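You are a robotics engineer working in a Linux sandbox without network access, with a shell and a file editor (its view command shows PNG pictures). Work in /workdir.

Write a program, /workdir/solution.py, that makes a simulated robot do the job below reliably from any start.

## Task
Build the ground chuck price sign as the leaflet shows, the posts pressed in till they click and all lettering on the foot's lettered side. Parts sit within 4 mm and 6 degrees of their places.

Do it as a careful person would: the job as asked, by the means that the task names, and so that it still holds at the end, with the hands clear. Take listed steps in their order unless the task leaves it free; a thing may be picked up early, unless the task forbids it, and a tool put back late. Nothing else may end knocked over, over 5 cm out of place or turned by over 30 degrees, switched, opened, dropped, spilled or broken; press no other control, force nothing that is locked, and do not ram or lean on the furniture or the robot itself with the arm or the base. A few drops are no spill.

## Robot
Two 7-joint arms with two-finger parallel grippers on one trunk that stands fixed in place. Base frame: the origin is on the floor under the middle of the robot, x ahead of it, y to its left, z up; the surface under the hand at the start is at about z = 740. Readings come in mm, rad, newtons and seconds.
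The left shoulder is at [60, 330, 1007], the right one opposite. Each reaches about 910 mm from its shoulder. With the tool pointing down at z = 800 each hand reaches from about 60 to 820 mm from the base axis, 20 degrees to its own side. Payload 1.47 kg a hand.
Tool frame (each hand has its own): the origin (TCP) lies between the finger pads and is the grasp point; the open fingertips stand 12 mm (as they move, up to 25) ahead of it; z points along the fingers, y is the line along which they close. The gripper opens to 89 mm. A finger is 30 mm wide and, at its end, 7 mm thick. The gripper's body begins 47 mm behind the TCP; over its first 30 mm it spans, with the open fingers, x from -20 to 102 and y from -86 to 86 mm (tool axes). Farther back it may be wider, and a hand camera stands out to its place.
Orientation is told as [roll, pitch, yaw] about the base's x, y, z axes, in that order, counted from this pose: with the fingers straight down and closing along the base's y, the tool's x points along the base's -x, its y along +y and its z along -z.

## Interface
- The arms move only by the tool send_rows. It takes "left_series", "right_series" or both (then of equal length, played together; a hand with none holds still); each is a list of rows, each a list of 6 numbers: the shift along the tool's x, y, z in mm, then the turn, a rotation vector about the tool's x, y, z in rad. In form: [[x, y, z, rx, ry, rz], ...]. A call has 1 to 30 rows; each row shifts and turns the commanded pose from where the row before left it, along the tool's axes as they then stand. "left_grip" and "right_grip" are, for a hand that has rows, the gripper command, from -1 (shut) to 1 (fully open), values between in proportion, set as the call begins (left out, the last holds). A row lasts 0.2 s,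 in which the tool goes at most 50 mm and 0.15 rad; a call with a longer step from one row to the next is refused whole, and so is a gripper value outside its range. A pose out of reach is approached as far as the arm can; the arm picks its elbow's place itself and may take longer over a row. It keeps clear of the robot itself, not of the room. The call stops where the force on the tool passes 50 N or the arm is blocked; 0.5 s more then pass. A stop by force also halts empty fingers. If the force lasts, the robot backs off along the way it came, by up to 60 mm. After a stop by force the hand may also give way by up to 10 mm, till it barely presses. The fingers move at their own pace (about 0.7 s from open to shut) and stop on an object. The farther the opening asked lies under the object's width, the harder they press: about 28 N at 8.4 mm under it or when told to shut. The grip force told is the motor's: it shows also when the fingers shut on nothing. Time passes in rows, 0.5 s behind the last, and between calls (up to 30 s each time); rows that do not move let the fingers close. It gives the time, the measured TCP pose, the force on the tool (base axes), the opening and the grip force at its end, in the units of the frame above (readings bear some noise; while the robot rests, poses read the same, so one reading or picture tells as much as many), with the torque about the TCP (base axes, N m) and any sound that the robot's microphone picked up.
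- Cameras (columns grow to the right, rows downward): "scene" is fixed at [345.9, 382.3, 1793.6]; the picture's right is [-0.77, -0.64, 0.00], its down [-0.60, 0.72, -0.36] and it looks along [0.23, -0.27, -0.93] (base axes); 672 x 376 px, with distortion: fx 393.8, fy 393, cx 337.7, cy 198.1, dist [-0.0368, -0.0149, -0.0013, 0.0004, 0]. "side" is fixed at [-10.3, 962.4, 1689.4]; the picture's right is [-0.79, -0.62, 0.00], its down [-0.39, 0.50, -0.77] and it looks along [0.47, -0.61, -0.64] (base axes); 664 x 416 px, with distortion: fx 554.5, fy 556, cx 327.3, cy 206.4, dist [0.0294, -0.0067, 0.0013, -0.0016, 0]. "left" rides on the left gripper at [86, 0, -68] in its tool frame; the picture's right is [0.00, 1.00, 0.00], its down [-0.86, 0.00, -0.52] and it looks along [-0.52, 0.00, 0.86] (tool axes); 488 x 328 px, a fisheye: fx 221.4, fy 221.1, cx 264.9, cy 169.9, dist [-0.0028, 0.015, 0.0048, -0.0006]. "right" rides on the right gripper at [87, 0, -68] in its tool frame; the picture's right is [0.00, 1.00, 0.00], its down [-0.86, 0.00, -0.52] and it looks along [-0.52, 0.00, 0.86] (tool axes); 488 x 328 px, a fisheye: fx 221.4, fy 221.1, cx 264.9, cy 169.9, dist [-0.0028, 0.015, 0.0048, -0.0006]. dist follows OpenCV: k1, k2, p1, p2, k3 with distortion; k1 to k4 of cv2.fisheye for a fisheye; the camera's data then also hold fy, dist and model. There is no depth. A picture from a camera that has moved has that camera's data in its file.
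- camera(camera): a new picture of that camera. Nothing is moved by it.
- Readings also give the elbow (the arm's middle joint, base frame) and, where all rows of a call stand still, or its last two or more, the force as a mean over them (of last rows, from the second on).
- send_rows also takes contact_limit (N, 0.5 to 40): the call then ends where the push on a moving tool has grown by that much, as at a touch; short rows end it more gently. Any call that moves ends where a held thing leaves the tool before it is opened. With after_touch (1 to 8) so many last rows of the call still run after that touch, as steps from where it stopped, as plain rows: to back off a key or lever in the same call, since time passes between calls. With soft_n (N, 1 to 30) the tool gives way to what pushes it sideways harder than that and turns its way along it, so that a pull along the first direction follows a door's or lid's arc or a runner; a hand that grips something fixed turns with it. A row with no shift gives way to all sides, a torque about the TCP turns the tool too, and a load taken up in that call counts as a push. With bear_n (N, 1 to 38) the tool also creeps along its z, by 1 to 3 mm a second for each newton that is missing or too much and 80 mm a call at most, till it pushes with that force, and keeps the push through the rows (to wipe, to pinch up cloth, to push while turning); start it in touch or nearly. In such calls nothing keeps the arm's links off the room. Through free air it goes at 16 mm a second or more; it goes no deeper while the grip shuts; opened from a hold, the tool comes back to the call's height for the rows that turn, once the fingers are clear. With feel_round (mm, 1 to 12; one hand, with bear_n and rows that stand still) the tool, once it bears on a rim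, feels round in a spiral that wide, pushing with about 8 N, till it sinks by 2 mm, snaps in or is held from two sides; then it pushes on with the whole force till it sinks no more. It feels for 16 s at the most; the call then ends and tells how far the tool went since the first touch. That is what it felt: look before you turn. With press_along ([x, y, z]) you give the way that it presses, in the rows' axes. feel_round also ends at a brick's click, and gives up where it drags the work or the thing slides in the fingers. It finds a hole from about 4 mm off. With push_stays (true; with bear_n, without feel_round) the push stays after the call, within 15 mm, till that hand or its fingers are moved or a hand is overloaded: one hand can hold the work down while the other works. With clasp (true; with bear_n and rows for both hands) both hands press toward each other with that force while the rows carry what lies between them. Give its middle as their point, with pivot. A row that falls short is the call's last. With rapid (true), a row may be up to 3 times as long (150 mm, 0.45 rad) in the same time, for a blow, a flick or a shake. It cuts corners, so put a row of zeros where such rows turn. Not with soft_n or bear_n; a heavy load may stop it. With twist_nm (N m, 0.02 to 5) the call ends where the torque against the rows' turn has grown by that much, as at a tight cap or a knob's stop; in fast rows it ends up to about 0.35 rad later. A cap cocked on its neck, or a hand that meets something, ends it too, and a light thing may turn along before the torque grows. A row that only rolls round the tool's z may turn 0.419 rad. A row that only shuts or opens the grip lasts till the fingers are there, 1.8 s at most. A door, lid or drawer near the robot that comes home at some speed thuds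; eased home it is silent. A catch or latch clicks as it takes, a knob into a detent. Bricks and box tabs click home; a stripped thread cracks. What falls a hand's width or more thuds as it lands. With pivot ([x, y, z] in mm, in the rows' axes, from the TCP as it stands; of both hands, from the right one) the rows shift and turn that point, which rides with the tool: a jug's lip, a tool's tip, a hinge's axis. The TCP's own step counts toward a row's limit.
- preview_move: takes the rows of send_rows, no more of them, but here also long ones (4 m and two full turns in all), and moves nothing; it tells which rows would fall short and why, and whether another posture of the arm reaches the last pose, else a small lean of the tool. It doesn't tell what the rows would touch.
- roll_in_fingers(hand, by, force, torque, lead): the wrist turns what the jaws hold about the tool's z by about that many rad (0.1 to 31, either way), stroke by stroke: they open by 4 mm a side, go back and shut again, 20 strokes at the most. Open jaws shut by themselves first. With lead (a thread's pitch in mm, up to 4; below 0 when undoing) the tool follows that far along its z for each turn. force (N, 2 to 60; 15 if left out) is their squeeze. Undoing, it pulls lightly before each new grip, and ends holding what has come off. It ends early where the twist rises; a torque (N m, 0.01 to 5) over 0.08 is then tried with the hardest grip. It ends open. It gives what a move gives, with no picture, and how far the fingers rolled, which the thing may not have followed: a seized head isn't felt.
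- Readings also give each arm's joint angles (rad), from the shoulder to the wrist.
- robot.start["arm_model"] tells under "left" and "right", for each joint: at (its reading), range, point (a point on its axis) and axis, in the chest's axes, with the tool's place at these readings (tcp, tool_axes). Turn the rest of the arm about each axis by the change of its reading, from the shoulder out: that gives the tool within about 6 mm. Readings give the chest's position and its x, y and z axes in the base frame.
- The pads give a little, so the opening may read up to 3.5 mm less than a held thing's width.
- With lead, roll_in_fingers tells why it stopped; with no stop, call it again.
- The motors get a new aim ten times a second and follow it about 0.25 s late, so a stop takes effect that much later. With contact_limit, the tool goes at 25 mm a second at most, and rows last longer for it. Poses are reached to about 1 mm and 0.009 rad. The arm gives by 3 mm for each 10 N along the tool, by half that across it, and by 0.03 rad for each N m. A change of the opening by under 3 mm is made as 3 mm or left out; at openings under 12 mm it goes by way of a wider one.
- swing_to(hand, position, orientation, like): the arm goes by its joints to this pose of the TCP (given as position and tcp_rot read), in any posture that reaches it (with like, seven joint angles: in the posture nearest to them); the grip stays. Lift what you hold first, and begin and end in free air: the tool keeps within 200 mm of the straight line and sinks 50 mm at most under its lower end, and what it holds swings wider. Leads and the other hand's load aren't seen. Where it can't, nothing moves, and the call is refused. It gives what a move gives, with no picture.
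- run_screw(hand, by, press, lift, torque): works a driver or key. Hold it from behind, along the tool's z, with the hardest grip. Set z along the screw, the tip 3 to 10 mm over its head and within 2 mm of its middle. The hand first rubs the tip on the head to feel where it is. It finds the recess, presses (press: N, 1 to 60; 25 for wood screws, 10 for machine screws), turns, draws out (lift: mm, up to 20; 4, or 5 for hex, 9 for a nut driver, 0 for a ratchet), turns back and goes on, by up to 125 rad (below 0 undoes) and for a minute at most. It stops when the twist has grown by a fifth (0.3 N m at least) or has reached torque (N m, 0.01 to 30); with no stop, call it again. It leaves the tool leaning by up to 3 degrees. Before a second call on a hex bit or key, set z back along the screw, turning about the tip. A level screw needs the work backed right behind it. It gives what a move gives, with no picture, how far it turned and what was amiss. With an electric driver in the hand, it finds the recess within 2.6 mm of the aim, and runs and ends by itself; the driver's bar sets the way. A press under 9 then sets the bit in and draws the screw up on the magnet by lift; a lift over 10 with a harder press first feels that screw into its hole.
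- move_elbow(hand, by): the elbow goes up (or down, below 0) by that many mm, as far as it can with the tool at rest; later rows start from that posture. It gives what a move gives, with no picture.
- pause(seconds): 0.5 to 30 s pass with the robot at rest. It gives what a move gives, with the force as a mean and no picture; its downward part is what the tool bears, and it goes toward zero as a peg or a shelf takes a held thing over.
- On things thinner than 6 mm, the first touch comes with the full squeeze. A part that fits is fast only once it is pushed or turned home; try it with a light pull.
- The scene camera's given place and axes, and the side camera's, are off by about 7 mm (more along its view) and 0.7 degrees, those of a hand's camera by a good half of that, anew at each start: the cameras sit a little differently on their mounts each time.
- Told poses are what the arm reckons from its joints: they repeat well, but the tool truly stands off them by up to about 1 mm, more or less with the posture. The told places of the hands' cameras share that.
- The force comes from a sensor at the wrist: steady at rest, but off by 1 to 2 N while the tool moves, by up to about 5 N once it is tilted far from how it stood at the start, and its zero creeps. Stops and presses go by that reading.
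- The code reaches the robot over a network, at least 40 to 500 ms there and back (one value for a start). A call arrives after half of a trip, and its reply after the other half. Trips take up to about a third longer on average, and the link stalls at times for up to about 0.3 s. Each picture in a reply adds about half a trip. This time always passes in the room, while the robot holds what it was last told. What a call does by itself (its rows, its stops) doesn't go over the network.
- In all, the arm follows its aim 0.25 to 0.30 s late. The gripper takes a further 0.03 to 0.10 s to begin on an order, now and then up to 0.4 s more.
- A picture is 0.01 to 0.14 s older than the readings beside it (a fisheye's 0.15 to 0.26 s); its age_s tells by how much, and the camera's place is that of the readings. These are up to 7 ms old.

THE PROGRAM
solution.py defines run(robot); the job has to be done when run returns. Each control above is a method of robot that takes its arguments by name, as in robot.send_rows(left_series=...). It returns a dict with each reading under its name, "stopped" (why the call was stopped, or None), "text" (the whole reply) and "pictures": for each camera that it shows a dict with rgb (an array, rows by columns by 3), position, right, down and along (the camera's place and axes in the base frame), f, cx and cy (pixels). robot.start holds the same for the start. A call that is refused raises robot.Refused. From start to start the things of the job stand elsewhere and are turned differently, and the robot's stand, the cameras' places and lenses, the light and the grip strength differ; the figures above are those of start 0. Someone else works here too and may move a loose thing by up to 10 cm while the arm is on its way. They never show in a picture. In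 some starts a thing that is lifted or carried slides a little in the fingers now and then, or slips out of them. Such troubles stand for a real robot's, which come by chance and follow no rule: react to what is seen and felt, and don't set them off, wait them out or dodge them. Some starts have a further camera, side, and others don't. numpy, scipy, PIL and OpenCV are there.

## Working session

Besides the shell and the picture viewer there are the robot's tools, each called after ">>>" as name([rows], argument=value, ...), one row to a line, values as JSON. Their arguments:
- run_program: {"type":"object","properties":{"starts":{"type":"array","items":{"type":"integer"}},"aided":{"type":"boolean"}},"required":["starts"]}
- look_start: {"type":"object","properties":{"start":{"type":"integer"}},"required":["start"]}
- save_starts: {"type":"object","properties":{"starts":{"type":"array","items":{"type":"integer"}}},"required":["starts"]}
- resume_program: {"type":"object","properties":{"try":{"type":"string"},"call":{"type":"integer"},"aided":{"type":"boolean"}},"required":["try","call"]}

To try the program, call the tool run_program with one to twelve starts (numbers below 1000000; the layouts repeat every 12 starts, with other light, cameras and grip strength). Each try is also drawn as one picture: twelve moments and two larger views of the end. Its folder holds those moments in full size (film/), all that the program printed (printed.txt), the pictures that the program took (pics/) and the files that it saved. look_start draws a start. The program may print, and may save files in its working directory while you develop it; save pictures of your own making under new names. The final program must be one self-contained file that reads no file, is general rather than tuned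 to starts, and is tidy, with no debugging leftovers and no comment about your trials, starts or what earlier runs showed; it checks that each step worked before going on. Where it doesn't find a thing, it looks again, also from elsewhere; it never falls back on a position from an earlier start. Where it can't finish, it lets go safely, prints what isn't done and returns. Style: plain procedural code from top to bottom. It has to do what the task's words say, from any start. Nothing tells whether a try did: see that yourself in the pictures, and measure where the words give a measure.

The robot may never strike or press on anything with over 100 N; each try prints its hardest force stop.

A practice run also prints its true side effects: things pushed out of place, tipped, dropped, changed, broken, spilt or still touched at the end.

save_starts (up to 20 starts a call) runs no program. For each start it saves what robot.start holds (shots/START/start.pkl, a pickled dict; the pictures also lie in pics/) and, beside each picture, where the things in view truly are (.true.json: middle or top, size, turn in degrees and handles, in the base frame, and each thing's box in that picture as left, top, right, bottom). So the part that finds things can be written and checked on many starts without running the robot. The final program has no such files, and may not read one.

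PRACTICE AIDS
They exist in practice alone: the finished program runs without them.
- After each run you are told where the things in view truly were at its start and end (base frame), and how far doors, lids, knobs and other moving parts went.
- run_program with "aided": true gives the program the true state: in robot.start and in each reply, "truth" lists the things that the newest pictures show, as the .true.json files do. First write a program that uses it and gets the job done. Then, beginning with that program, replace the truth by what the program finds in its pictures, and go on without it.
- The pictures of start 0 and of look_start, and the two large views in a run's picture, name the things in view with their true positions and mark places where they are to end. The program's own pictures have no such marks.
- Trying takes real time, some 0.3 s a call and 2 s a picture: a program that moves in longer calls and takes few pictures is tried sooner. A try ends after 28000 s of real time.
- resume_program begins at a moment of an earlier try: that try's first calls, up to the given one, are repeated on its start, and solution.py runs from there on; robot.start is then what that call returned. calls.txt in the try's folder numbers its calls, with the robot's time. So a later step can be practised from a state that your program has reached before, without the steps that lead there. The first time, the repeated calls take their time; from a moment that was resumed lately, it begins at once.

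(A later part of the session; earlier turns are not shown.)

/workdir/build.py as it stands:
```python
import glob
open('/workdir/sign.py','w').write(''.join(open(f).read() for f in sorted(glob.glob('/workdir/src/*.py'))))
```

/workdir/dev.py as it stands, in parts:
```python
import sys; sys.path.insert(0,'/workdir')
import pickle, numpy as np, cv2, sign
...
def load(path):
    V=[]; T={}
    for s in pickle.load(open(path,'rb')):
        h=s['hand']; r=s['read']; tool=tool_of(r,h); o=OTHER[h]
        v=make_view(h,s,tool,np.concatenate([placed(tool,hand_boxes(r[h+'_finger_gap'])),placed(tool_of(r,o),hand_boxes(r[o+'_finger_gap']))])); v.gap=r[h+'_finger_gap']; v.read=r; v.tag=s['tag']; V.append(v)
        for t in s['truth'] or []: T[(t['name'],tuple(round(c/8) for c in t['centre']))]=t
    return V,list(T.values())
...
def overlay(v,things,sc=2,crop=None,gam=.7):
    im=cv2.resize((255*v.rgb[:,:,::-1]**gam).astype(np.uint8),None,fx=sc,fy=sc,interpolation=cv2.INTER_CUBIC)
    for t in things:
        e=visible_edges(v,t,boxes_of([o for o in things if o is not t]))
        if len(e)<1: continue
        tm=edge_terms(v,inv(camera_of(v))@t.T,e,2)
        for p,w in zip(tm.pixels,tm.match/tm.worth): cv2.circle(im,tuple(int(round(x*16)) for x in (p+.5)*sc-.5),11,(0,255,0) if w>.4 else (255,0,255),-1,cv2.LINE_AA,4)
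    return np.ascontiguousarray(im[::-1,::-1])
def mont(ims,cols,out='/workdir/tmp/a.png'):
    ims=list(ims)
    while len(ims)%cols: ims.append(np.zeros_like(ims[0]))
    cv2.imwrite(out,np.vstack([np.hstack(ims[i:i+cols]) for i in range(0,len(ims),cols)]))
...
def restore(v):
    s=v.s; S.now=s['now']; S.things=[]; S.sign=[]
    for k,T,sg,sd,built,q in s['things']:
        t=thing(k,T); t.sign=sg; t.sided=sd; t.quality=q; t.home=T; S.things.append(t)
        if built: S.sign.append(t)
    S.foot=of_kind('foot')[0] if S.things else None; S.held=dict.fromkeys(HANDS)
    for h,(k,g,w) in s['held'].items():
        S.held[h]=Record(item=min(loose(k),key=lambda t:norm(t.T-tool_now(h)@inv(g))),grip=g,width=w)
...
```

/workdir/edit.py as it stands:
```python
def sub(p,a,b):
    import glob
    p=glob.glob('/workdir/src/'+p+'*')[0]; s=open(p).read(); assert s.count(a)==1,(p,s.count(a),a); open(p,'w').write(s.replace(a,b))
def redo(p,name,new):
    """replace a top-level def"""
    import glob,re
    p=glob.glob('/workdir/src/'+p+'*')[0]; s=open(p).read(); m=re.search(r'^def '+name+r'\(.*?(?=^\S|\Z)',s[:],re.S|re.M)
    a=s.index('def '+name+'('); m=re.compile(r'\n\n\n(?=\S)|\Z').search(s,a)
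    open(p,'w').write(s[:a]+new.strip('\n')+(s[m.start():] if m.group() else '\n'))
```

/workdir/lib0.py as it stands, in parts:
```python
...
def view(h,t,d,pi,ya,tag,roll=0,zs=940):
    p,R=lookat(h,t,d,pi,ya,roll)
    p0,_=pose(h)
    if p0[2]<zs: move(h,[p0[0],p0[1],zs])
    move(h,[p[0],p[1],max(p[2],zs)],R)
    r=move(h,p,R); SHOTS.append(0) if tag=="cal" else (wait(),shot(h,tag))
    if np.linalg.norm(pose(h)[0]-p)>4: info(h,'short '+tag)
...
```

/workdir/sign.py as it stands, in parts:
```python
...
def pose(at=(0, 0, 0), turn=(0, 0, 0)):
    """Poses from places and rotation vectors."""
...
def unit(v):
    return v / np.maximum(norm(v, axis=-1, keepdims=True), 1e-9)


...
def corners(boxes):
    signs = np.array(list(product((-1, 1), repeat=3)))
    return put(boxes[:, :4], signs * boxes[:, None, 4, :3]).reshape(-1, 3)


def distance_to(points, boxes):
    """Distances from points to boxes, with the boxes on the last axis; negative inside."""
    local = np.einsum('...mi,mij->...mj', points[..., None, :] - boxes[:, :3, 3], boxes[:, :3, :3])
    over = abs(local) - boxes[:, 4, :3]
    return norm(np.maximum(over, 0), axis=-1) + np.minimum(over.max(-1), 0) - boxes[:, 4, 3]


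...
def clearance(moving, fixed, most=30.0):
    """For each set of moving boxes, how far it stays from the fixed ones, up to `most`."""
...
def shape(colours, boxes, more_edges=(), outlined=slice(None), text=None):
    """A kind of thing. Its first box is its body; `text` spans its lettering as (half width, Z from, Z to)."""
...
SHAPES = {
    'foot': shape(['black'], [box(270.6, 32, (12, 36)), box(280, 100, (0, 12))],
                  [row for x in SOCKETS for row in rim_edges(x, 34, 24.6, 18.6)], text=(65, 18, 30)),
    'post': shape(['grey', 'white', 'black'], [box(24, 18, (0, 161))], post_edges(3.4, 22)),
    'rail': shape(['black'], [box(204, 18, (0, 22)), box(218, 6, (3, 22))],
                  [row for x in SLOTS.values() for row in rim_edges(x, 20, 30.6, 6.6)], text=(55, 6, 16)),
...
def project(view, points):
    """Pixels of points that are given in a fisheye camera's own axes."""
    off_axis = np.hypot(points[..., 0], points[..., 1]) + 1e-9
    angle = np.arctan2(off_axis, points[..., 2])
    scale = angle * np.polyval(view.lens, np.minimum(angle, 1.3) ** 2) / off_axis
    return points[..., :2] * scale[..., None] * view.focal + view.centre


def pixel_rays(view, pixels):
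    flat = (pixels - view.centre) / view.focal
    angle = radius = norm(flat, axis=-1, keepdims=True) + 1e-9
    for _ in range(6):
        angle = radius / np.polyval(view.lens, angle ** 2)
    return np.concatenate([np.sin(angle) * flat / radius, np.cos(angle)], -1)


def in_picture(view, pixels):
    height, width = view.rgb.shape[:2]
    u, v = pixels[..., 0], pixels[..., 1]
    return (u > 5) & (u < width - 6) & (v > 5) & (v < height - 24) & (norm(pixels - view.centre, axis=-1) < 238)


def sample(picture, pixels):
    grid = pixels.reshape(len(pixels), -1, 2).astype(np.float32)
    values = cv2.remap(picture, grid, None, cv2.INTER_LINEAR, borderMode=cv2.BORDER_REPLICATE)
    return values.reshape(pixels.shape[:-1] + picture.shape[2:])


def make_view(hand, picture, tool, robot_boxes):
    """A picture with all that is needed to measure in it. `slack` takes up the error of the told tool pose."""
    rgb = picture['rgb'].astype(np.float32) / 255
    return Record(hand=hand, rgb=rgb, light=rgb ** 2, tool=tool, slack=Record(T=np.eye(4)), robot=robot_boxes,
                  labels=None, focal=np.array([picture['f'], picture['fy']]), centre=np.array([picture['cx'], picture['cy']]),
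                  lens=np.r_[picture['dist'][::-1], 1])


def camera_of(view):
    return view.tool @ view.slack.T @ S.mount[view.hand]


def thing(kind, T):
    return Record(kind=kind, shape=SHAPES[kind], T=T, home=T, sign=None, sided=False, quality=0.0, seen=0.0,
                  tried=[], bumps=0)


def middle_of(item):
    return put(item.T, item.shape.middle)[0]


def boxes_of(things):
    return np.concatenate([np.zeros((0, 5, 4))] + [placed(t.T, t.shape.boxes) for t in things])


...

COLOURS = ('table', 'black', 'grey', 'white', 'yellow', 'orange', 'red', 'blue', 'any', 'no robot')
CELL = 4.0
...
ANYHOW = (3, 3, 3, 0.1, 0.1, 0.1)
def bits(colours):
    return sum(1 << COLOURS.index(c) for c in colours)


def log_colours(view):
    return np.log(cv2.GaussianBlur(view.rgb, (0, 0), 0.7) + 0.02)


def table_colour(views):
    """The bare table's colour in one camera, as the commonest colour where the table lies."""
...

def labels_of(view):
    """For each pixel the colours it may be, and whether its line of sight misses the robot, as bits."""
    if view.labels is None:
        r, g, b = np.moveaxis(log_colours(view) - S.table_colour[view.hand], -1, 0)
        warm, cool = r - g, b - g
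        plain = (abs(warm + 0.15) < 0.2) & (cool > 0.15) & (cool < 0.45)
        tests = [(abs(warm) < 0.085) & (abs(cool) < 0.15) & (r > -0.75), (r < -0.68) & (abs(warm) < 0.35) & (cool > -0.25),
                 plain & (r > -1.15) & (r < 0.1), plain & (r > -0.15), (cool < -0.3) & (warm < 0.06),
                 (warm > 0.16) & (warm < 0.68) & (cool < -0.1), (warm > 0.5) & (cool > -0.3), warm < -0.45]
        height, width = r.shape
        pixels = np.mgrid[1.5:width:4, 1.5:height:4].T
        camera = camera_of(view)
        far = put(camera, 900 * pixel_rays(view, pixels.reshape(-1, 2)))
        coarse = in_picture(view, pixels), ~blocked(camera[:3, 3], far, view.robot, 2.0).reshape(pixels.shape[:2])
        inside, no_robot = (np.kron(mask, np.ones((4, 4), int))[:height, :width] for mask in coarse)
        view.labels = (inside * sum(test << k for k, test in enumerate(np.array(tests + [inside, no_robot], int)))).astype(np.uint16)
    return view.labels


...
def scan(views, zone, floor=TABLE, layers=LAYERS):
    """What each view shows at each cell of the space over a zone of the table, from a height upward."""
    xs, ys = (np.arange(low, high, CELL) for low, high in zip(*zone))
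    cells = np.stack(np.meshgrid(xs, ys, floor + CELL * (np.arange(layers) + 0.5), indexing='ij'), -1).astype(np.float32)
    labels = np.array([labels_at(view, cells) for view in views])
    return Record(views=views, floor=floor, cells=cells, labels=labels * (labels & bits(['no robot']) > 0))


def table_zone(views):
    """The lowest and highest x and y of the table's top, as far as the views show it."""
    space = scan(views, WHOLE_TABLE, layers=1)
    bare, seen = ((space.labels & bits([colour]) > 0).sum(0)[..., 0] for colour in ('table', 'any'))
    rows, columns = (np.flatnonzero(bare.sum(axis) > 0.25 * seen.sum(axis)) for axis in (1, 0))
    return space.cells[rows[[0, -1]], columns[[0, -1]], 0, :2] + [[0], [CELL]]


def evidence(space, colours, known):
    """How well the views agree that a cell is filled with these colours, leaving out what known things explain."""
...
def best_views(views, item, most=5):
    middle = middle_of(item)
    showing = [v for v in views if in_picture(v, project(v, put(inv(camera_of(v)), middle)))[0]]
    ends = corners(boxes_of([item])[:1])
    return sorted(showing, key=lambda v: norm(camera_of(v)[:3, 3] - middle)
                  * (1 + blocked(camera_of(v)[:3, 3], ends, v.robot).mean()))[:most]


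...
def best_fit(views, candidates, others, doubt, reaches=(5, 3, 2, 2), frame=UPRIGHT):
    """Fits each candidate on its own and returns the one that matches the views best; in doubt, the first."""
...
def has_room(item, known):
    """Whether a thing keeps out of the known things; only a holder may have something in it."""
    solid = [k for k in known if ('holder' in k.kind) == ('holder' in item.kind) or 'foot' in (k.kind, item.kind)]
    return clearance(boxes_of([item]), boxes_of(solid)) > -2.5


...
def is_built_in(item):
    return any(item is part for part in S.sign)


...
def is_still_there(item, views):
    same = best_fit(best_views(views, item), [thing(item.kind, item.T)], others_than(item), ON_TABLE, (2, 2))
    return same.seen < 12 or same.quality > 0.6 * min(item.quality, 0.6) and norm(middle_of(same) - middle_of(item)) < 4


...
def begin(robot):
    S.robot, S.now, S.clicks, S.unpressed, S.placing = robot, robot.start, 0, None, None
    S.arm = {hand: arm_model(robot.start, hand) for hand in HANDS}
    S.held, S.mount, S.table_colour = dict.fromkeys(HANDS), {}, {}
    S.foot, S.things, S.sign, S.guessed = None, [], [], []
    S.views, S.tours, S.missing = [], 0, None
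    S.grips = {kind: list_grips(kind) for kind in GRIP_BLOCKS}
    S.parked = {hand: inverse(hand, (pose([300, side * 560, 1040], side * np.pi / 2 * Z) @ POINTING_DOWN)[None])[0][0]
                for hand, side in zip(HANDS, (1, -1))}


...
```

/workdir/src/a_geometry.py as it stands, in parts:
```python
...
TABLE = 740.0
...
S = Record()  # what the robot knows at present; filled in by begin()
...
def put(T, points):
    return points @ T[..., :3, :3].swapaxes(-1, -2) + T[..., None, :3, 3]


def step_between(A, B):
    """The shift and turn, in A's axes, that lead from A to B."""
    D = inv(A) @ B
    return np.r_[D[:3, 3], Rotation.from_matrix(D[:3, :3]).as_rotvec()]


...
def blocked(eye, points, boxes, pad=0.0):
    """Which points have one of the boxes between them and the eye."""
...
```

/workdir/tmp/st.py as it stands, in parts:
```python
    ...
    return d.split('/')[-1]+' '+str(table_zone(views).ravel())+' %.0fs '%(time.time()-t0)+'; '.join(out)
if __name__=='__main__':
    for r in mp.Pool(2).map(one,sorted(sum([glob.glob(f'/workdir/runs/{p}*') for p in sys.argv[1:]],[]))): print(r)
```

```bash
cd /workdir && cat > tmp/e20.py <<'E'
import sys; sys.path.insert(0,'/workdir')
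from edit import *
sub('d_',"'red', 'blue', 'any', 'no robot')","'red', 'blue', 'as before', 'any', 'no robot')")
redo('d_','labels_of','''def looks_as_before(view):
    """For each pixel whether it looks as on the first tour, if that took a picture from the same place."""
    camera, now = camera_of(view), log_colours(view)
    for first in S.first_views:
        if first is not view and first.hand == view.hand and norm(step_between(first.tool, view.tool) / np.repeat([8, 0.04], 3)) < 1:
            rays = pixel_rays(view, np.indices(now.shape[1::-1]).T) @ camera[:3, :3].T
            points = camera[:3, 3] + rays * (camera[2, 3] - TABLE) / np.maximum(-rays[..., 2:], 0.3)
            then = sample(log_colours(first), project(first, put(inv(camera_of(first)), points)))
            then += np.median(now - then, (0, 1))
            return np.maximum(now - cv2.dilate(then, None), cv2.erode(then, None) - now).max(-1) < 0.17
    return np.zeros(now.shape[:2], bool)


def labels_of(view):
    """For each pixel the colours it may be, and whether its line of sight misses the robot, as bits."""
    if view.labels is None:
        r, g, b = np.moveaxis(log_colours(view) - S.table_colour[view.hand], -1, 0)
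        warm, cool = r - g, b - g
        plain = (abs(warm + 0.15) < 0.2) & (cool > 0.15) & (cool < 0.45)
        tests = [(abs(warm) < 0.085) & (abs(cool) < 0.15) & (r > -0.75), (r < -0.68) & (abs(warm) < 0.35) & (cool > -0.25),
                 plain & (r > -1.15) & (r < 0.1), plain & (r > -0.15), (cool < -0.3) & (warm < 0.06),
                 (warm > 0.16) & (warm < 0.68) & (cool < -0.1), (warm > 0.5) & (cool > -0.3), warm < -0.45, looks_as_before(view)]
        height, width = r.shape
        pixels = np.mgrid[1.5:width:4, 1.5:height:4].T
        camera = camera_of(view)
        far = put(camera, 900 * pixel_rays(view, pixels.reshape(-1, 2)))
        coarse = in_picture(view, pixels), ~blocked(camera[:3, 3], far, view.robot, 2.0).reshape(pixels.shape[:2])
        inside, no_robot = (np.kron(mask, np.ones((4, 4), int))[:height, :width] for mask in coarse)
        view.labels = (inside * sum(test << k for k, test in enumerate(np.array(tests + [inside, no_robot], int)))).astype(np.uint16)
    return view.labels
''')
sub('i_',"S.views, S.tours, S.missing = [], 0, None","S.views, S.first_views, S.tours, S.missing = [], [], 0, None")
E
python tmp/e20.py; sed -n 20,60p src/a_geometry.py; cat > tmp/cb.py <<'E'
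"""benchmark helpers"""
import glob,time
from dev import *
def views_of(L):
    out=[]
    for s in L:
        v=make_view(s['hand'],s['picture'],s['tool'],s['robot']); v.s=s; out.append(v)
    return out
def case(path):
    c=pickle.load(open(path,'rb'))
    if not hasattr(S,'grips'):
        class R: start=c['start']
        begin(R)
    S.first_views=views_of(c['old']); V=views_of(c['new']); s=c['new'][-1]
    S.mount=dict(s['mount']); S.table_colour=dict(s['colour']); restore(V[-1]); S.guessed=[]
    return c,V
def err(c,item):
    if item is None: return 'NONE'
    t=min(c['lost'],key=lambda t:norm(middle_of(item)-t['centre']))
    return f"d{norm(middle_of(item)-t['centre']):5.1f} q{item.quality:.2f} tilt {np.degrees(np.arccos(item.T[2,2])):3.0f}/{t['tilt']:3.0f}"
def cases(pats): return sorted({p for a in pats or [''] for p in glob.glob(f'/workdir/tmp/cases/*{a}*.pkl')})
E
```

```text
X, Y, Z = np.eye(3)

S = Record()  # what the robot knows at present; filled in by begin()


class Setback(Exception):
    """A step did not work out and has to be tried anew."""


# ---------------------------------------------------------------- poses and boxes

def pose(at=(0, 0, 0), turn=(0, 0, 0)):
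    """Poses from places and rotation vectors."""
    at, turn = np.broadcast_arrays(np.asarray(at, float), np.asarray(turn, float))
    T = np.zeros((at.size // 3, 4, 4))
    T[:, :3, :3] = Rotation.from_rotvec(np.array(turn).reshape(-1, 3)).as_matrix()
    T[:, :3, 3] = at.reshape(-1, 3)
    T[:, 3, 3] = 1
    return T.reshape(at.shape[:-1] + (4, 4))


def axes_pose(at, x, y, z):
    T = np.eye(4)
    T[:3] = np.c_[x, y, z, at]
    return T


def put(T, points):
    return points @ T[..., :3, :3].swapaxes(-1, -2) + T[..., None, :3, 3]


def step_between(A, B):
    """The shift and turn, in A's axes, that lead from A to B."""
    D = inv(A) @ B
    return np.r_[D[:3, 3], Rotation.from_matrix(D[:3, :3]).as_rotvec()]


def unit(v):
    return v / np.maximum(norm(v, axis=-1, keepdims=True), 1e-9)
```

```bash
cd /workdir && cat > tmp/fall.py <<'E'
from cb import *
def free_guesses(space, votes, kind, cells, most=24):
    shape, rng = SHAPES[kind], np.random.default_rng(0)
    points = rng.uniform(-1, 1, (6000, 3)) * (shape.size / 2 + 9)
    depth = distance_to(points + shape.middle, shape.boxes).min(1)
    inside, outside = points[depth < 0][:90], points[(depth > 5) & (depth < 9)][:90]
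    weights = np.r_[np.full(len(inside), 1 / len(inside)), np.full(len(outside), -0.6 / len(outside))]
    def score(T):
        at = (put(T, np.r_[inside, outside]) - space.cells[0, 0, 0]) / CELL
        return ndimage.map_coordinates(votes, np.moveaxis(at, -1, 0), order=1, cval=-0.1) @ weights
    T = pose(rng.choice(cells, 3000), Rotation.random(3000, rng).as_rotvec())
    for size in np.geomspace(0.15, 0.015, 14):
        T = T[np.argsort(-score(T))[:max(most, len(T)*2//5)]]
        ...
E
cat > tmp/fall.py <<'E'
from cb import *
def free_guesses(space, votes, kind, cells, most=24):
    """Poses of any tilt in which a part best fills a cluster of cells, found by jiggling random ones."""
    shape, rng = SHAPES[kind], np.random.default_rng(0)
    points = rng.uniform(-1, 1, (6000, 3)) * (shape.size / 2 + 9)
    depth = distance_to(points + shape.middle, shape.boxes).min(1)
    inside, outside = points[depth < 0][:90], points[(depth > 5) & (depth < 9)][:90]
    weights = np.r_[np.full(len(inside), 1 / len(inside)), np.full(len(outside), -0.6 / len(outside))]

    def scores_of(T):
        at = (put(T, np.r_[inside, outside]) - space.cells[0, 0, 0]) / CELL
        return ndimage.map_coordinates(votes, np.moveaxis(at, -1, 0), order=1, cval=-0.1) @ weights

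    T = pose(rng.choice(cells, 3000), Rotation.random(3000, random_state=0).as_rotvec())
    for count, size in zip(np.geomspace(400, most, 12).astype(int), np.geomspace(12, 1.5, 12)):
        T = T[np.argsort(-scores_of(T))[:count]]
        shifts, turns = rng.normal(0, size, (2, 12, count, 3)) * np.arange(12)[:, None, None] / 8
        tries = T @ pose(shifts * shape.size ** 0.5 / 6, turns * 1.5 / np.maximum(np.roll(shape.size, 1), np.roll(shape.size, 2)))
        T = tries[scores_of(tries).argmax(0), np.arange(count)]
    return scores_of(T), T @ pose(-shape.middle)

def fresh(space):
    same = space.labels & bits(['as before']) > 0
    return Record(**{**vars(space), 'labels': np.where(same, space.labels & bits(['table', 'any']), space.labels)})

def find_fallen(space, kind, known, log=print):
    votes = evidence(fresh(space), SHAPES[kind].colours, known)
    clusters, _ = ndimage.label(votes > 0.45)
    sizes = np.bincount(clusters.ravel())
    out=[]
    for k in np.argsort(-sizes)[1:5]:
        if sizes[k] < 30: break
        sc, T = free_guesses(space, votes, kind, space.cells[clusters == k])
        if sc.max()<0.15: log('    cluster',sizes[k],space.cells[clusters == k].mean(0),'score %.2f'%sc.max()); continue
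        rivals = [thing(kind, t) for t in T]
        best = best_fit(best_views(space.views, rivals[0]), rivals, known, ANYHOW, (6, 4, 3, 2, 2))
        out.append((best,sc.max()))
        log('    cluster',sizes[k],space.cells[clusters == k].mean(0),'score %.2f'%sc.max(),middle_of(best),'q%.2f seen %.0f'%(best.quality,best.seen),has_room(best,known))
    return out
if __name__=='__main__':
  for p in cases(sys.argv[1:]):
    c,V=case(p); t0=time.time(); kind=c['kind']
    S.things=[t for t in S.things if is_built_in(t) or is_still_there(t,V)]
    print(p.split('/')[-1][:-4],kind,[np.round(t['centre']).tolist() for t in c['lost']])
    sp=scan(V,table_zone(V)); hi=scan(V,S.foot.T[:2,3]+np.array([[-200],[200]]),layers=62)
    for s in (sp,hi):
        for b,sc in find_fallen(s,kind,S.things): print('      ->',err(c,b))
    print('  t %.0f'%(time.time()-t0))
E
./py tmp/fall.py start55 start58_77 start57_51 start57_270 start57_360
```

```text
020_start55_43 post [[518.0, 130.0, 767.0]]
    cluster 2243 [531.83 124.73 772.68] score 0.94 [519.18 129.8  767.66] q0.75 seen 206 True
    cluster 557 [ 818.63 -226.54  786.06] score 0.44 [ 828.38 -230.13  772.9 ] q0.11 seen 91 True
    cluster 187 [ 858.79 -252.64  749.57] score 0.44 [ 830.57 -230.53  771.43] q0.10 seen 87 True
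      -> d  1.4 q0.75 tilt 104/103
      -> d475.5 q0.11 tilt  54/103
      -> d477.2 q0.10 tilt  53/103
    cluster 2324 [533.09 124.33 772.71] score 0.94 [518.85 129.87 767.32] q0.76 seen 206 True
    cluster 228 [555.67  15.31 962.98] score 0.23 [558.99  27.82 939.26] q0.17 seen 195 True
    cluster 208 [434.98 -90.26 942.63] score 0.16 [428.17 -84.4  959.25] q0.26 seen 47 True
    cluster 183 [456.69  69.18 912.01] score 0.27 [465.44  70.68 899.07] q0.26 seen 81 True
      -> d  0.9 q0.76 tilt 104/103
      -> d204.4 q0.17 tilt  27/103
      -> d301.7 q0.26 tilt 148/103
      -> d154.0 q0.26 tilt  46/103
  t 11
020_start57_270 tile [[609.0, 55.0, 816.0]]
    cluster 2794 [620.91 -21.58 790.97] score 0.84 [615.11 -44.93 794.02] q0.33 seen 94 False
      -> d102.5 q0.33 tilt  94/ 90
    cluster 7087 [609.86 -16.53 818.29] score 0.79 [608.9  -75.46 829.61] q0.59 seen 97 False
    cluster 1123 [582.16   3.58 935.21] score 0.74 [576.4   -6.89 951.5 ] q0.39 seen 89 True
    cluster 631 [460.54  12.01 950.36] score 0.59 [442.79  -1.07 971.71] q0.61 seen 107 True
    cluster 370 [576.32 -59.08 958.72] score 0.64 [588.26  -1.31 913.74] q0.53 seen 84 True
      -> d131.2 q0.59 tilt 173/ 90
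      -> d152.5 q0.39 tilt  25/ 90
      -> d234.6 q0.61 tilt 111/ 90
      -> d114.7 q0.53 tilt  60/ 90
  t 7
020_start57_360 flag [[612.0, -17.0, 954.0], [615.0, -17.0, 955.0]]
    cluster 1812 [618.66 -24.45 940.41] score 0.68 [616.06  -5.73 923.69] q0.27 seen 92 False
    cluster 87 [577.14 -23.24 965.59] score 0.62 [617.05 -28.75 918.38] q0.26 seen 82 False
    cluster 31 [571.48 -10.88 984.45] score 0.62 [614.37 -11.82 928.27] q0.31 seen 83 False
      -> d 32.6 q0.27 tilt  70/ 40
      -> d 37.8 q0.26 tilt  90/ 40
      -> d 26.3 q0.31 tilt  59/ 40
  t 6
020_start57_51 post [[606.0, -190.0, 782.0]]
    cluster 1458 [ 607.61 -191.16  790.  ] score 0.70 [ 607.54 -188.46  787.73] q0.69 seen 224 True
    cluster 1334 [ 727.93 -308.34  786.89] score 0.61 [ 732.79 -304.34  774.9 ] q0.17 seen 124 True
    cluster 165 [ 762.99 -320.85  746.65] score 0.50 [ 734.76 -313.11  771.88] q0.38 seen 107 True
      -> d  6.1 q0.69 tilt  94/ 97
      -> d170.9 q0.17 tilt  95/ 97
      -> d178.4 q0.38 tilt  76/ 97
    cluster 849 [ 607.45 -157.08  793.5 ] score 0.49 [ 610.55 -121.92  787.82] q0.39 seen 209 False
    cluster 769 [571.5  -47.76 957.31] score 0.30 [580.   -70.74 934.33] q0.23 seen 308 True
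    cluster 92 [449.75  88.25 952.57] score 0.13
    cluster 49 [432.83 -46.52 971.47] score 0.12
      -> d 68.5 q0.39 tilt  86/ 97
      -> d195.2 q0.23 tilt  83/ 97
  t 10
020_start58_77 rail [[651.0, 8.0, 779.0]]
    cluster 3041 [647.45  -1.43 777.2 ] score 0.65 [657.95   9.36 775.73] q0.36 seen 336 False
    cluster 40 [ 700.7 -288.9  774.2] score 0.20 [ 704.77 -379.46  779.18] q0.11 seen 163 True
    cluster 38 [ 710.   -349.79  773.05] score 0.21 [ 722.22 -376.87  771.38] q0.08 seen 109 True
      -> d  7.8 q0.36 tilt  13/ 18
      -> d391.2 q0.11 tilt 167/ 18
      -> d391.5 q0.08 tilt 159/ 18
    cluster 3170 [643.7   -3.12 779.26] score 0.65 [651.66   6.7  778.97] q0.55 seen 358 True
    cluster 898 [571.19   3.04 954.01] score 0.31 [577.94  -7.92 940.02] q0.23 seen 282 True
    cluster 741 [446.44  -4.85 956.54] score 0.24 [410.65  -5.02 997.74] q0.31 seen 24 True
    cluster 268 [460.81 106.07 933.4 ] score 0.23 [458.52  78.1  934.44] q0.30 seen 120 True
      -> d  1.5 q0.55 tilt  15/ 18
      -> d177.5 q0.23 tilt  48/ 18
      -> d325.2 q0.31 tilt 112/ 18
      -> d257.1 q0.30 tilt 141/ 18
  t 11
```

```bash
cd /workdir && python - <<'E'
s=open('tmp/fall.py').read()
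a=s.index('def fresh'); 
s=s[:a]+'''def unexplained(space, colours):
    """A scanned space without the colours that are as on the first tour, or that may come from a part of the sign."""
    labels = space.labels.copy()
    alike = boxes_of([part for part in S.sign[1:] if set(part.shape.colours) & set(colours)])
    for view, own in zip(space.views, labels):
        own[own & bits(['as before']) > 0] &= bits(['table', 'any'])
        eye, k = camera_of(view)[:3, 3], np.nonzero(own & bits(colours))
        own[k] *= ~blocked(eye, eye + 900 * unit(space.cells[k] - eye), alike, 3.0)
    return Record(**{**vars(space), 'labels': labels})

def find_fallen(space, kind, known, log=print):
    colours = SHAPES[kind].colours
    votes = evidence(unexplained(space, colours), colours, known)
    clusters, _ = ndimage.label(votes > 0.45)
    sizes = np.bincount(clusters.ravel())
    out=[]
    for k in np.argsort(-sizes)[1:6]:
        if sizes[k] < 30: break
        sc, T = free_guesses(space, votes, kind, space.cells[clusters == k])
        if sc.max()<0.25: continue
        rivals = [thing(kind, t) for t in T]
        views = best_views(space.views, rivals[0])
        for _ in range(2):
            best = best_fit(views, rivals, known, ANYHOW, (6, 4, 3, 2, 2))
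            centred = best.T @ pose(best.shape.middle)
            rivals = [thing(kind, centred @ jog @ pose(-best.shape.middle)) for jog in jogs(kind)]
        gap = min(clearance(boxes_of([best]), boxes_of(known)), corners(boxes_of([best]))[:, 2].min() - TABLE)
        out.append((best,sc.max(),gap))
    return out
def jogs(kind):
    size=SHAPES[kind].size; rng=np.random.default_rng(0)
    shifts,turns=rng.normal(0,3,(2,24,3))*(np.arange(24)>3)[:,None]
    flips=pose(turn=np.pi*np.resize([0*X,X,Y,Z],(24,3)))
    return pose(shifts,turns*2/np.maximum(np.roll(size,1),np.roll(size,2)))@flips
if __name__=='__main__':
  for p in cases(sys.argv[1:]):
    c,V=case(p); t0=time.time(); kind=c['kind']
    S.things=[t for t in S.things if is_built_in(t) or is_still_there(t,V)]
    sp=scan(V,table_zone(V)); hi=scan(V,S.foot.T[:2,3]+np.array([[-200],[200]]),layers=62)
    R=sorted([r for s in (sp,hi) for r in find_fallen(s,kind,S.things)],key=lambda r:-r[0].quality-r[1])
    R=[r for r in R if abs(r[2])<9]
    far=[r for r in R if min(norm(middle_of(r[0])-t['centre']) for t in c['lost'])>25]
    print(p.split('/')[-1][4:-4].replace('start',''),kind,*[err(c,b)+' s%.2f g%.0f |'%(sc,g) for b,sc,g in R[:1]],*['false q%.2f s%.2f g%.0f'%(b.quality,sc,g) for b,sc,g in far[:1]],'t%.0f'%(time.time()-t0),flush=True)
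'''
open('tmp/fall.py','w').write(s)
E
python build.py; (python tmp/fall.py 014_ 015_ 016_ 017_ > tmp/f1.txt 2>&1 &) ; timeout 560 python tmp/fall.py 019_ 020_ > tmp/f2.txt 2>&1; cat tmp/f1.txt tmp/f2.txt
```

```text
2_177 bar d  2.3 q0.65 tilt  94/ 90 s0.64 g-3 | t12
2_66 rail d  1.7 q0.59 tilt   1/  0 s0.85 g1 | t7
28_101 post t12
28_185 tile d  0.8 q0.85 tilt  90/ 90 s1.02 g-1 | t11
28_208 tile d  1.0 q0.83 tilt  90/ 90 s1.02 g-2 | t10
30_181 panel d  0.7 q0.85 tilt   1/180 s0.67 g-1 | t8
30_40 post t4
31_186 flag d  1.0 q0.88 tilt 106/109 s0.42 g1 | false q0.51 s0.39 g6 t14
31_209 flag d255.5 q0.56 tilt  46/ 90 s0.40 g3 | false q0.56 s0.40 g3 t11
31_65 rail d  1.3 q0.82 tilt   1/  0 s0.68 g0 | t7
32_158 bar d  1.7 q0.63 tilt  94/ 90 s0.79 g-2 | t15
32_206 flag d373.9 q0.40 tilt 159/ 90 s0.38 g-2 | false q0.40 s0.38 g-2 t13
33_46 post d  1.3 q0.71 tilt  89/ 90 s0.64 g-1 | t11
34_125 tile d  1.8 q0.80 tilt  90/ 90 s0.98 g-2 | t9
34_49 post d  1.4 q0.58 tilt  96/ 96 s0.94 g-1 | t13
34_81 rail d  0.7 q0.73 tilt   1/  0 s0.81 g-1 | t10
35_146 panel t4
35_184 flag d  0.9 q0.86 tilt  71/ 75 s0.42 g-3 | false q0.74 s0.30 g-8 t12
36_43 post t13
36_87 post d  0.8 q0.74 tilt  97/ 96 s0.92 g-0 | t19
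37_52 post t5
38_203 flag d148.7 q0.82 tilt  18/  0 s0.29 g-8 | false q0.82 s0.29 g-8 t6
38_42 post d  1.5 q0.55 tilt  89/ 90 s1.01 g-4 | false q0.19 s0.45 g2 t18
38_81 rail t5
39_156 panel d  1.6 q0.88 tilt  89/ 90 s0.54 g-2 | t7
39_181 panel d  1.6 q0.68 tilt  87/ 90 s0.76 g-3 | t6
40_64 rail d  1.8 q0.64 tilt  88/ 90 s0.87 g-0 | t7
41_116 tile d 28.3 q0.72 tilt  53/ 90 s0.87 g4 | false q0.72 s0.87 g4 t13
41_36 tile d  1.3 q0.84 tilt  90/ 90 s0.91 g-1 | t8
41_82 tile d  0.9 q0.87 tilt  90/ 90 s1.01 g-1 | t12
42_143 panel d 22.9 q0.50 tilt  22/ 28 s0.77 g3 | t8
43_152 flag d 14.5 q0.77 tilt 145/  0 s0.41 g6 | false q0.50 s0.28 g-9 t13
43_172 flag d  1.7 q0.83 tilt  83/ 90 s0.47 g-3 | false q0.43 s0.29 g1 t13
37_143 tile d  1.5 q0.83 tilt  91/ 90 s0.92 g-2 | t8
37_199 bar d  2.0 q0.77 tilt   1/  0 s0.75 g-2 | t10
37_43 post d 21.9 q0.74 tilt  90/ 90 s0.75 g1 | t13
40_62 rail t5
41_117 tile t8
41_136 tile d  1.4 q0.89 tilt 106/106 s0.89 g-1 | t14
41_239 bar d  2.1 q0.79 tilt   0/  0 s0.70 g-2 | t10
41_57 rail d  1.1 q0.83 tilt 180/180 s0.54 g-0 | t11
41_85 rail d  1.1 q0.90 tilt 179/180 s0.64 g-1 | t8
44_50 post d  2.4 q0.73 tilt  84/ 84 s0.84 g-2 | t11
45_66 rail d  1.0 q0.85 tilt   2/  0 s0.55 g0 | t10
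46_171 bar d  2.3 q0.87 tilt   2/  0 s0.64 g-3 | t15
47_69 tile d  1.2 q0.79 tilt  89/ 90 s1.04 g-2 | false q0.82 s0.36 g-2 t11
54_141 tile d  1.6 q0.85 tilt  91/ 90 s0.91 g-0 | t16
54_168 tile d  1.7 q0.85 tilt  91/ 90 s0.92 g-1 | t13
54_247 panel t4
54_277 bar d  2.4 q0.84 tilt   2/  0 s0.71 g-3 | t11
54_81 tile d  1.6 q0.82 tilt  90/ 90 s0.95 g-2 | t11
55_43 post d  1.3 q0.81 tilt 104/103 s0.94 g-1 | t14
57_137 tile t4
57_158 tile d  0.6 q0.79 tilt  90/ 90 s1.05 g-0 | t6
57_181 tile d  0.5 q0.79 tilt  91/ 90 s1.04 g-0 | t5
57_206 tile d  2.7 q0.88 tilt 112/111 s0.77 g-3 | t9
57_270 tile d  1.2 q0.84 tilt  90/ 90 s0.80 g-1 | t13
57_360 flag t8
57_396 flag t5
57_51 post d  4.1 q0.73 tilt  93/ 97 s0.69 g-1 | false q0.45 s0.49 g-4 t14
58_54 rail d  1.6 q0.81 tilt   2/  0 s0.27 g0 | t6
58_77 rail d  2.0 q0.59 tilt  15/ 18 s0.64 g-1 | t12
59_138 tile d  1.3 q0.83 tilt 101/101 s0.96 g-1 | t12
59_194 tile d  0.8 q0.82 tilt 101/101 s0.96 g-1 | false q0.37 s0.45 g6 t14
59_46 post d  3.6 q0.71 tilt  91/ 90 s0.81 g-4 | t13
59_98 tile d  1.1 q0.77 tilt  91/ 90 s1.03 g-2 | t9
```

```bash
cd /workdir && cat > tmp/fall2.py <<'E'
from fall import *
ims=[]
for p in cases(sys.argv[1:]):
    c,V=case(p); kind=c['kind']
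    S.things=[t for t in S.things if is_built_in(t) or is_still_there(t,V)]
    sp=scan(V,table_zone(V)); hi=scan(V,S.foot.T[:2,3]+np.array([[-200],[200]]),layers=62)
    R=sorted([r for s in (sp,hi) for r in find_fallen(s,kind,S.things)],key=lambda r:-r[0].quality-r[1])
    print(p[-22:],S.foot.T[:2,3],[np.round(t['centre']).tolist() for t in c['lost']])
    for b,sc,g in R[:4]: print('  ',middle_of(b),err(c,b),'s%.2f g%.0f seen %.0f'%(sc,g,b.seen))
    b=R[0][0]
    for v in best_views(V,b,4):
        im=overlay(v,[b],3)[::-1,::-1]; u,w=(project(v,put(inv(camera_of(v)),middle_of(b)))[0]*3).astype(int)
        ims.append(np.pad(im,((140,140),(180,180),(0,0)))[w:w+280,u:u+360][::-1,::-1])
mont(ims,4)
E
python tmp/fall2.py 38_203 31_209 57_360 37_43
```

```text
es/016_start31_209.pkl [608.23   0.03] [[421.0, -12.0, 743.0]]
   [438.12 -17.31 757.93] d 23.3 q0.55 tilt  27/ 90 s0.59 g-10 seen 88
   [434.17 -10.93 755.85] d 18.4 q0.55 tilt 158/ 90 s0.58 g-11 seen 92
   [579.35 -21.05 943.32] d255.5 q0.56 tilt  46/ 90 s0.40 g3 seen 62
   [591.71  -3.39 900.06] d232.1 q0.48 tilt  21/ 90 s0.31 g0 seen 61
es/017_start38_203.pkl [608.07  99.91] [[743.0, 101.0, 777.0]]
   [611.98  77.53 843.29] d148.7 q0.82 tilt  18/  0 s0.29 g-8 seen 29
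   [575.63  43.4  958.51] d253.5 q0.34 tilt 151/  0 s0.27 g8 seen 76
ses/019_start37_43.pkl [609.89   0.72] [[576.0, -2.0, 766.0]]
   [576.9  -23.85 766.03] d 21.9 q0.74 tilt  90/ 90 s0.75 g1 seen 275
   [576.09 -23.75 766.17] d 21.7 q0.75 tilt  90/ 90 s0.74 g1 seen 281
   [ 744.34 -268.79  770.99] d315.5 q0.29 tilt  71/ 90 s0.33 g-30 seen 127
   [ 743.06 -265.95  761.41] d312.4 q0.27 tilt  55/ 90 s0.29 g-36 seen 73
es/020_start57_360.pkl [611.48  -0.3 ] [[612.0, -17.0, 954.0], [615.0, -17.0, 955.0]]
   [619.04 -33.47 913.9 ] d 43.9 q0.34 tilt  82/ 40 s0.62 g-19 seen 87
   [616.2   -4.43 922.69] d 34.0 q0.28 tilt  72/ 40 s0.68 g-15 seen 92
   [615.37 -10.65 926.84] d 28.1 q0.30 tilt  63/ 40 s0.62 g-14 seen 84
```

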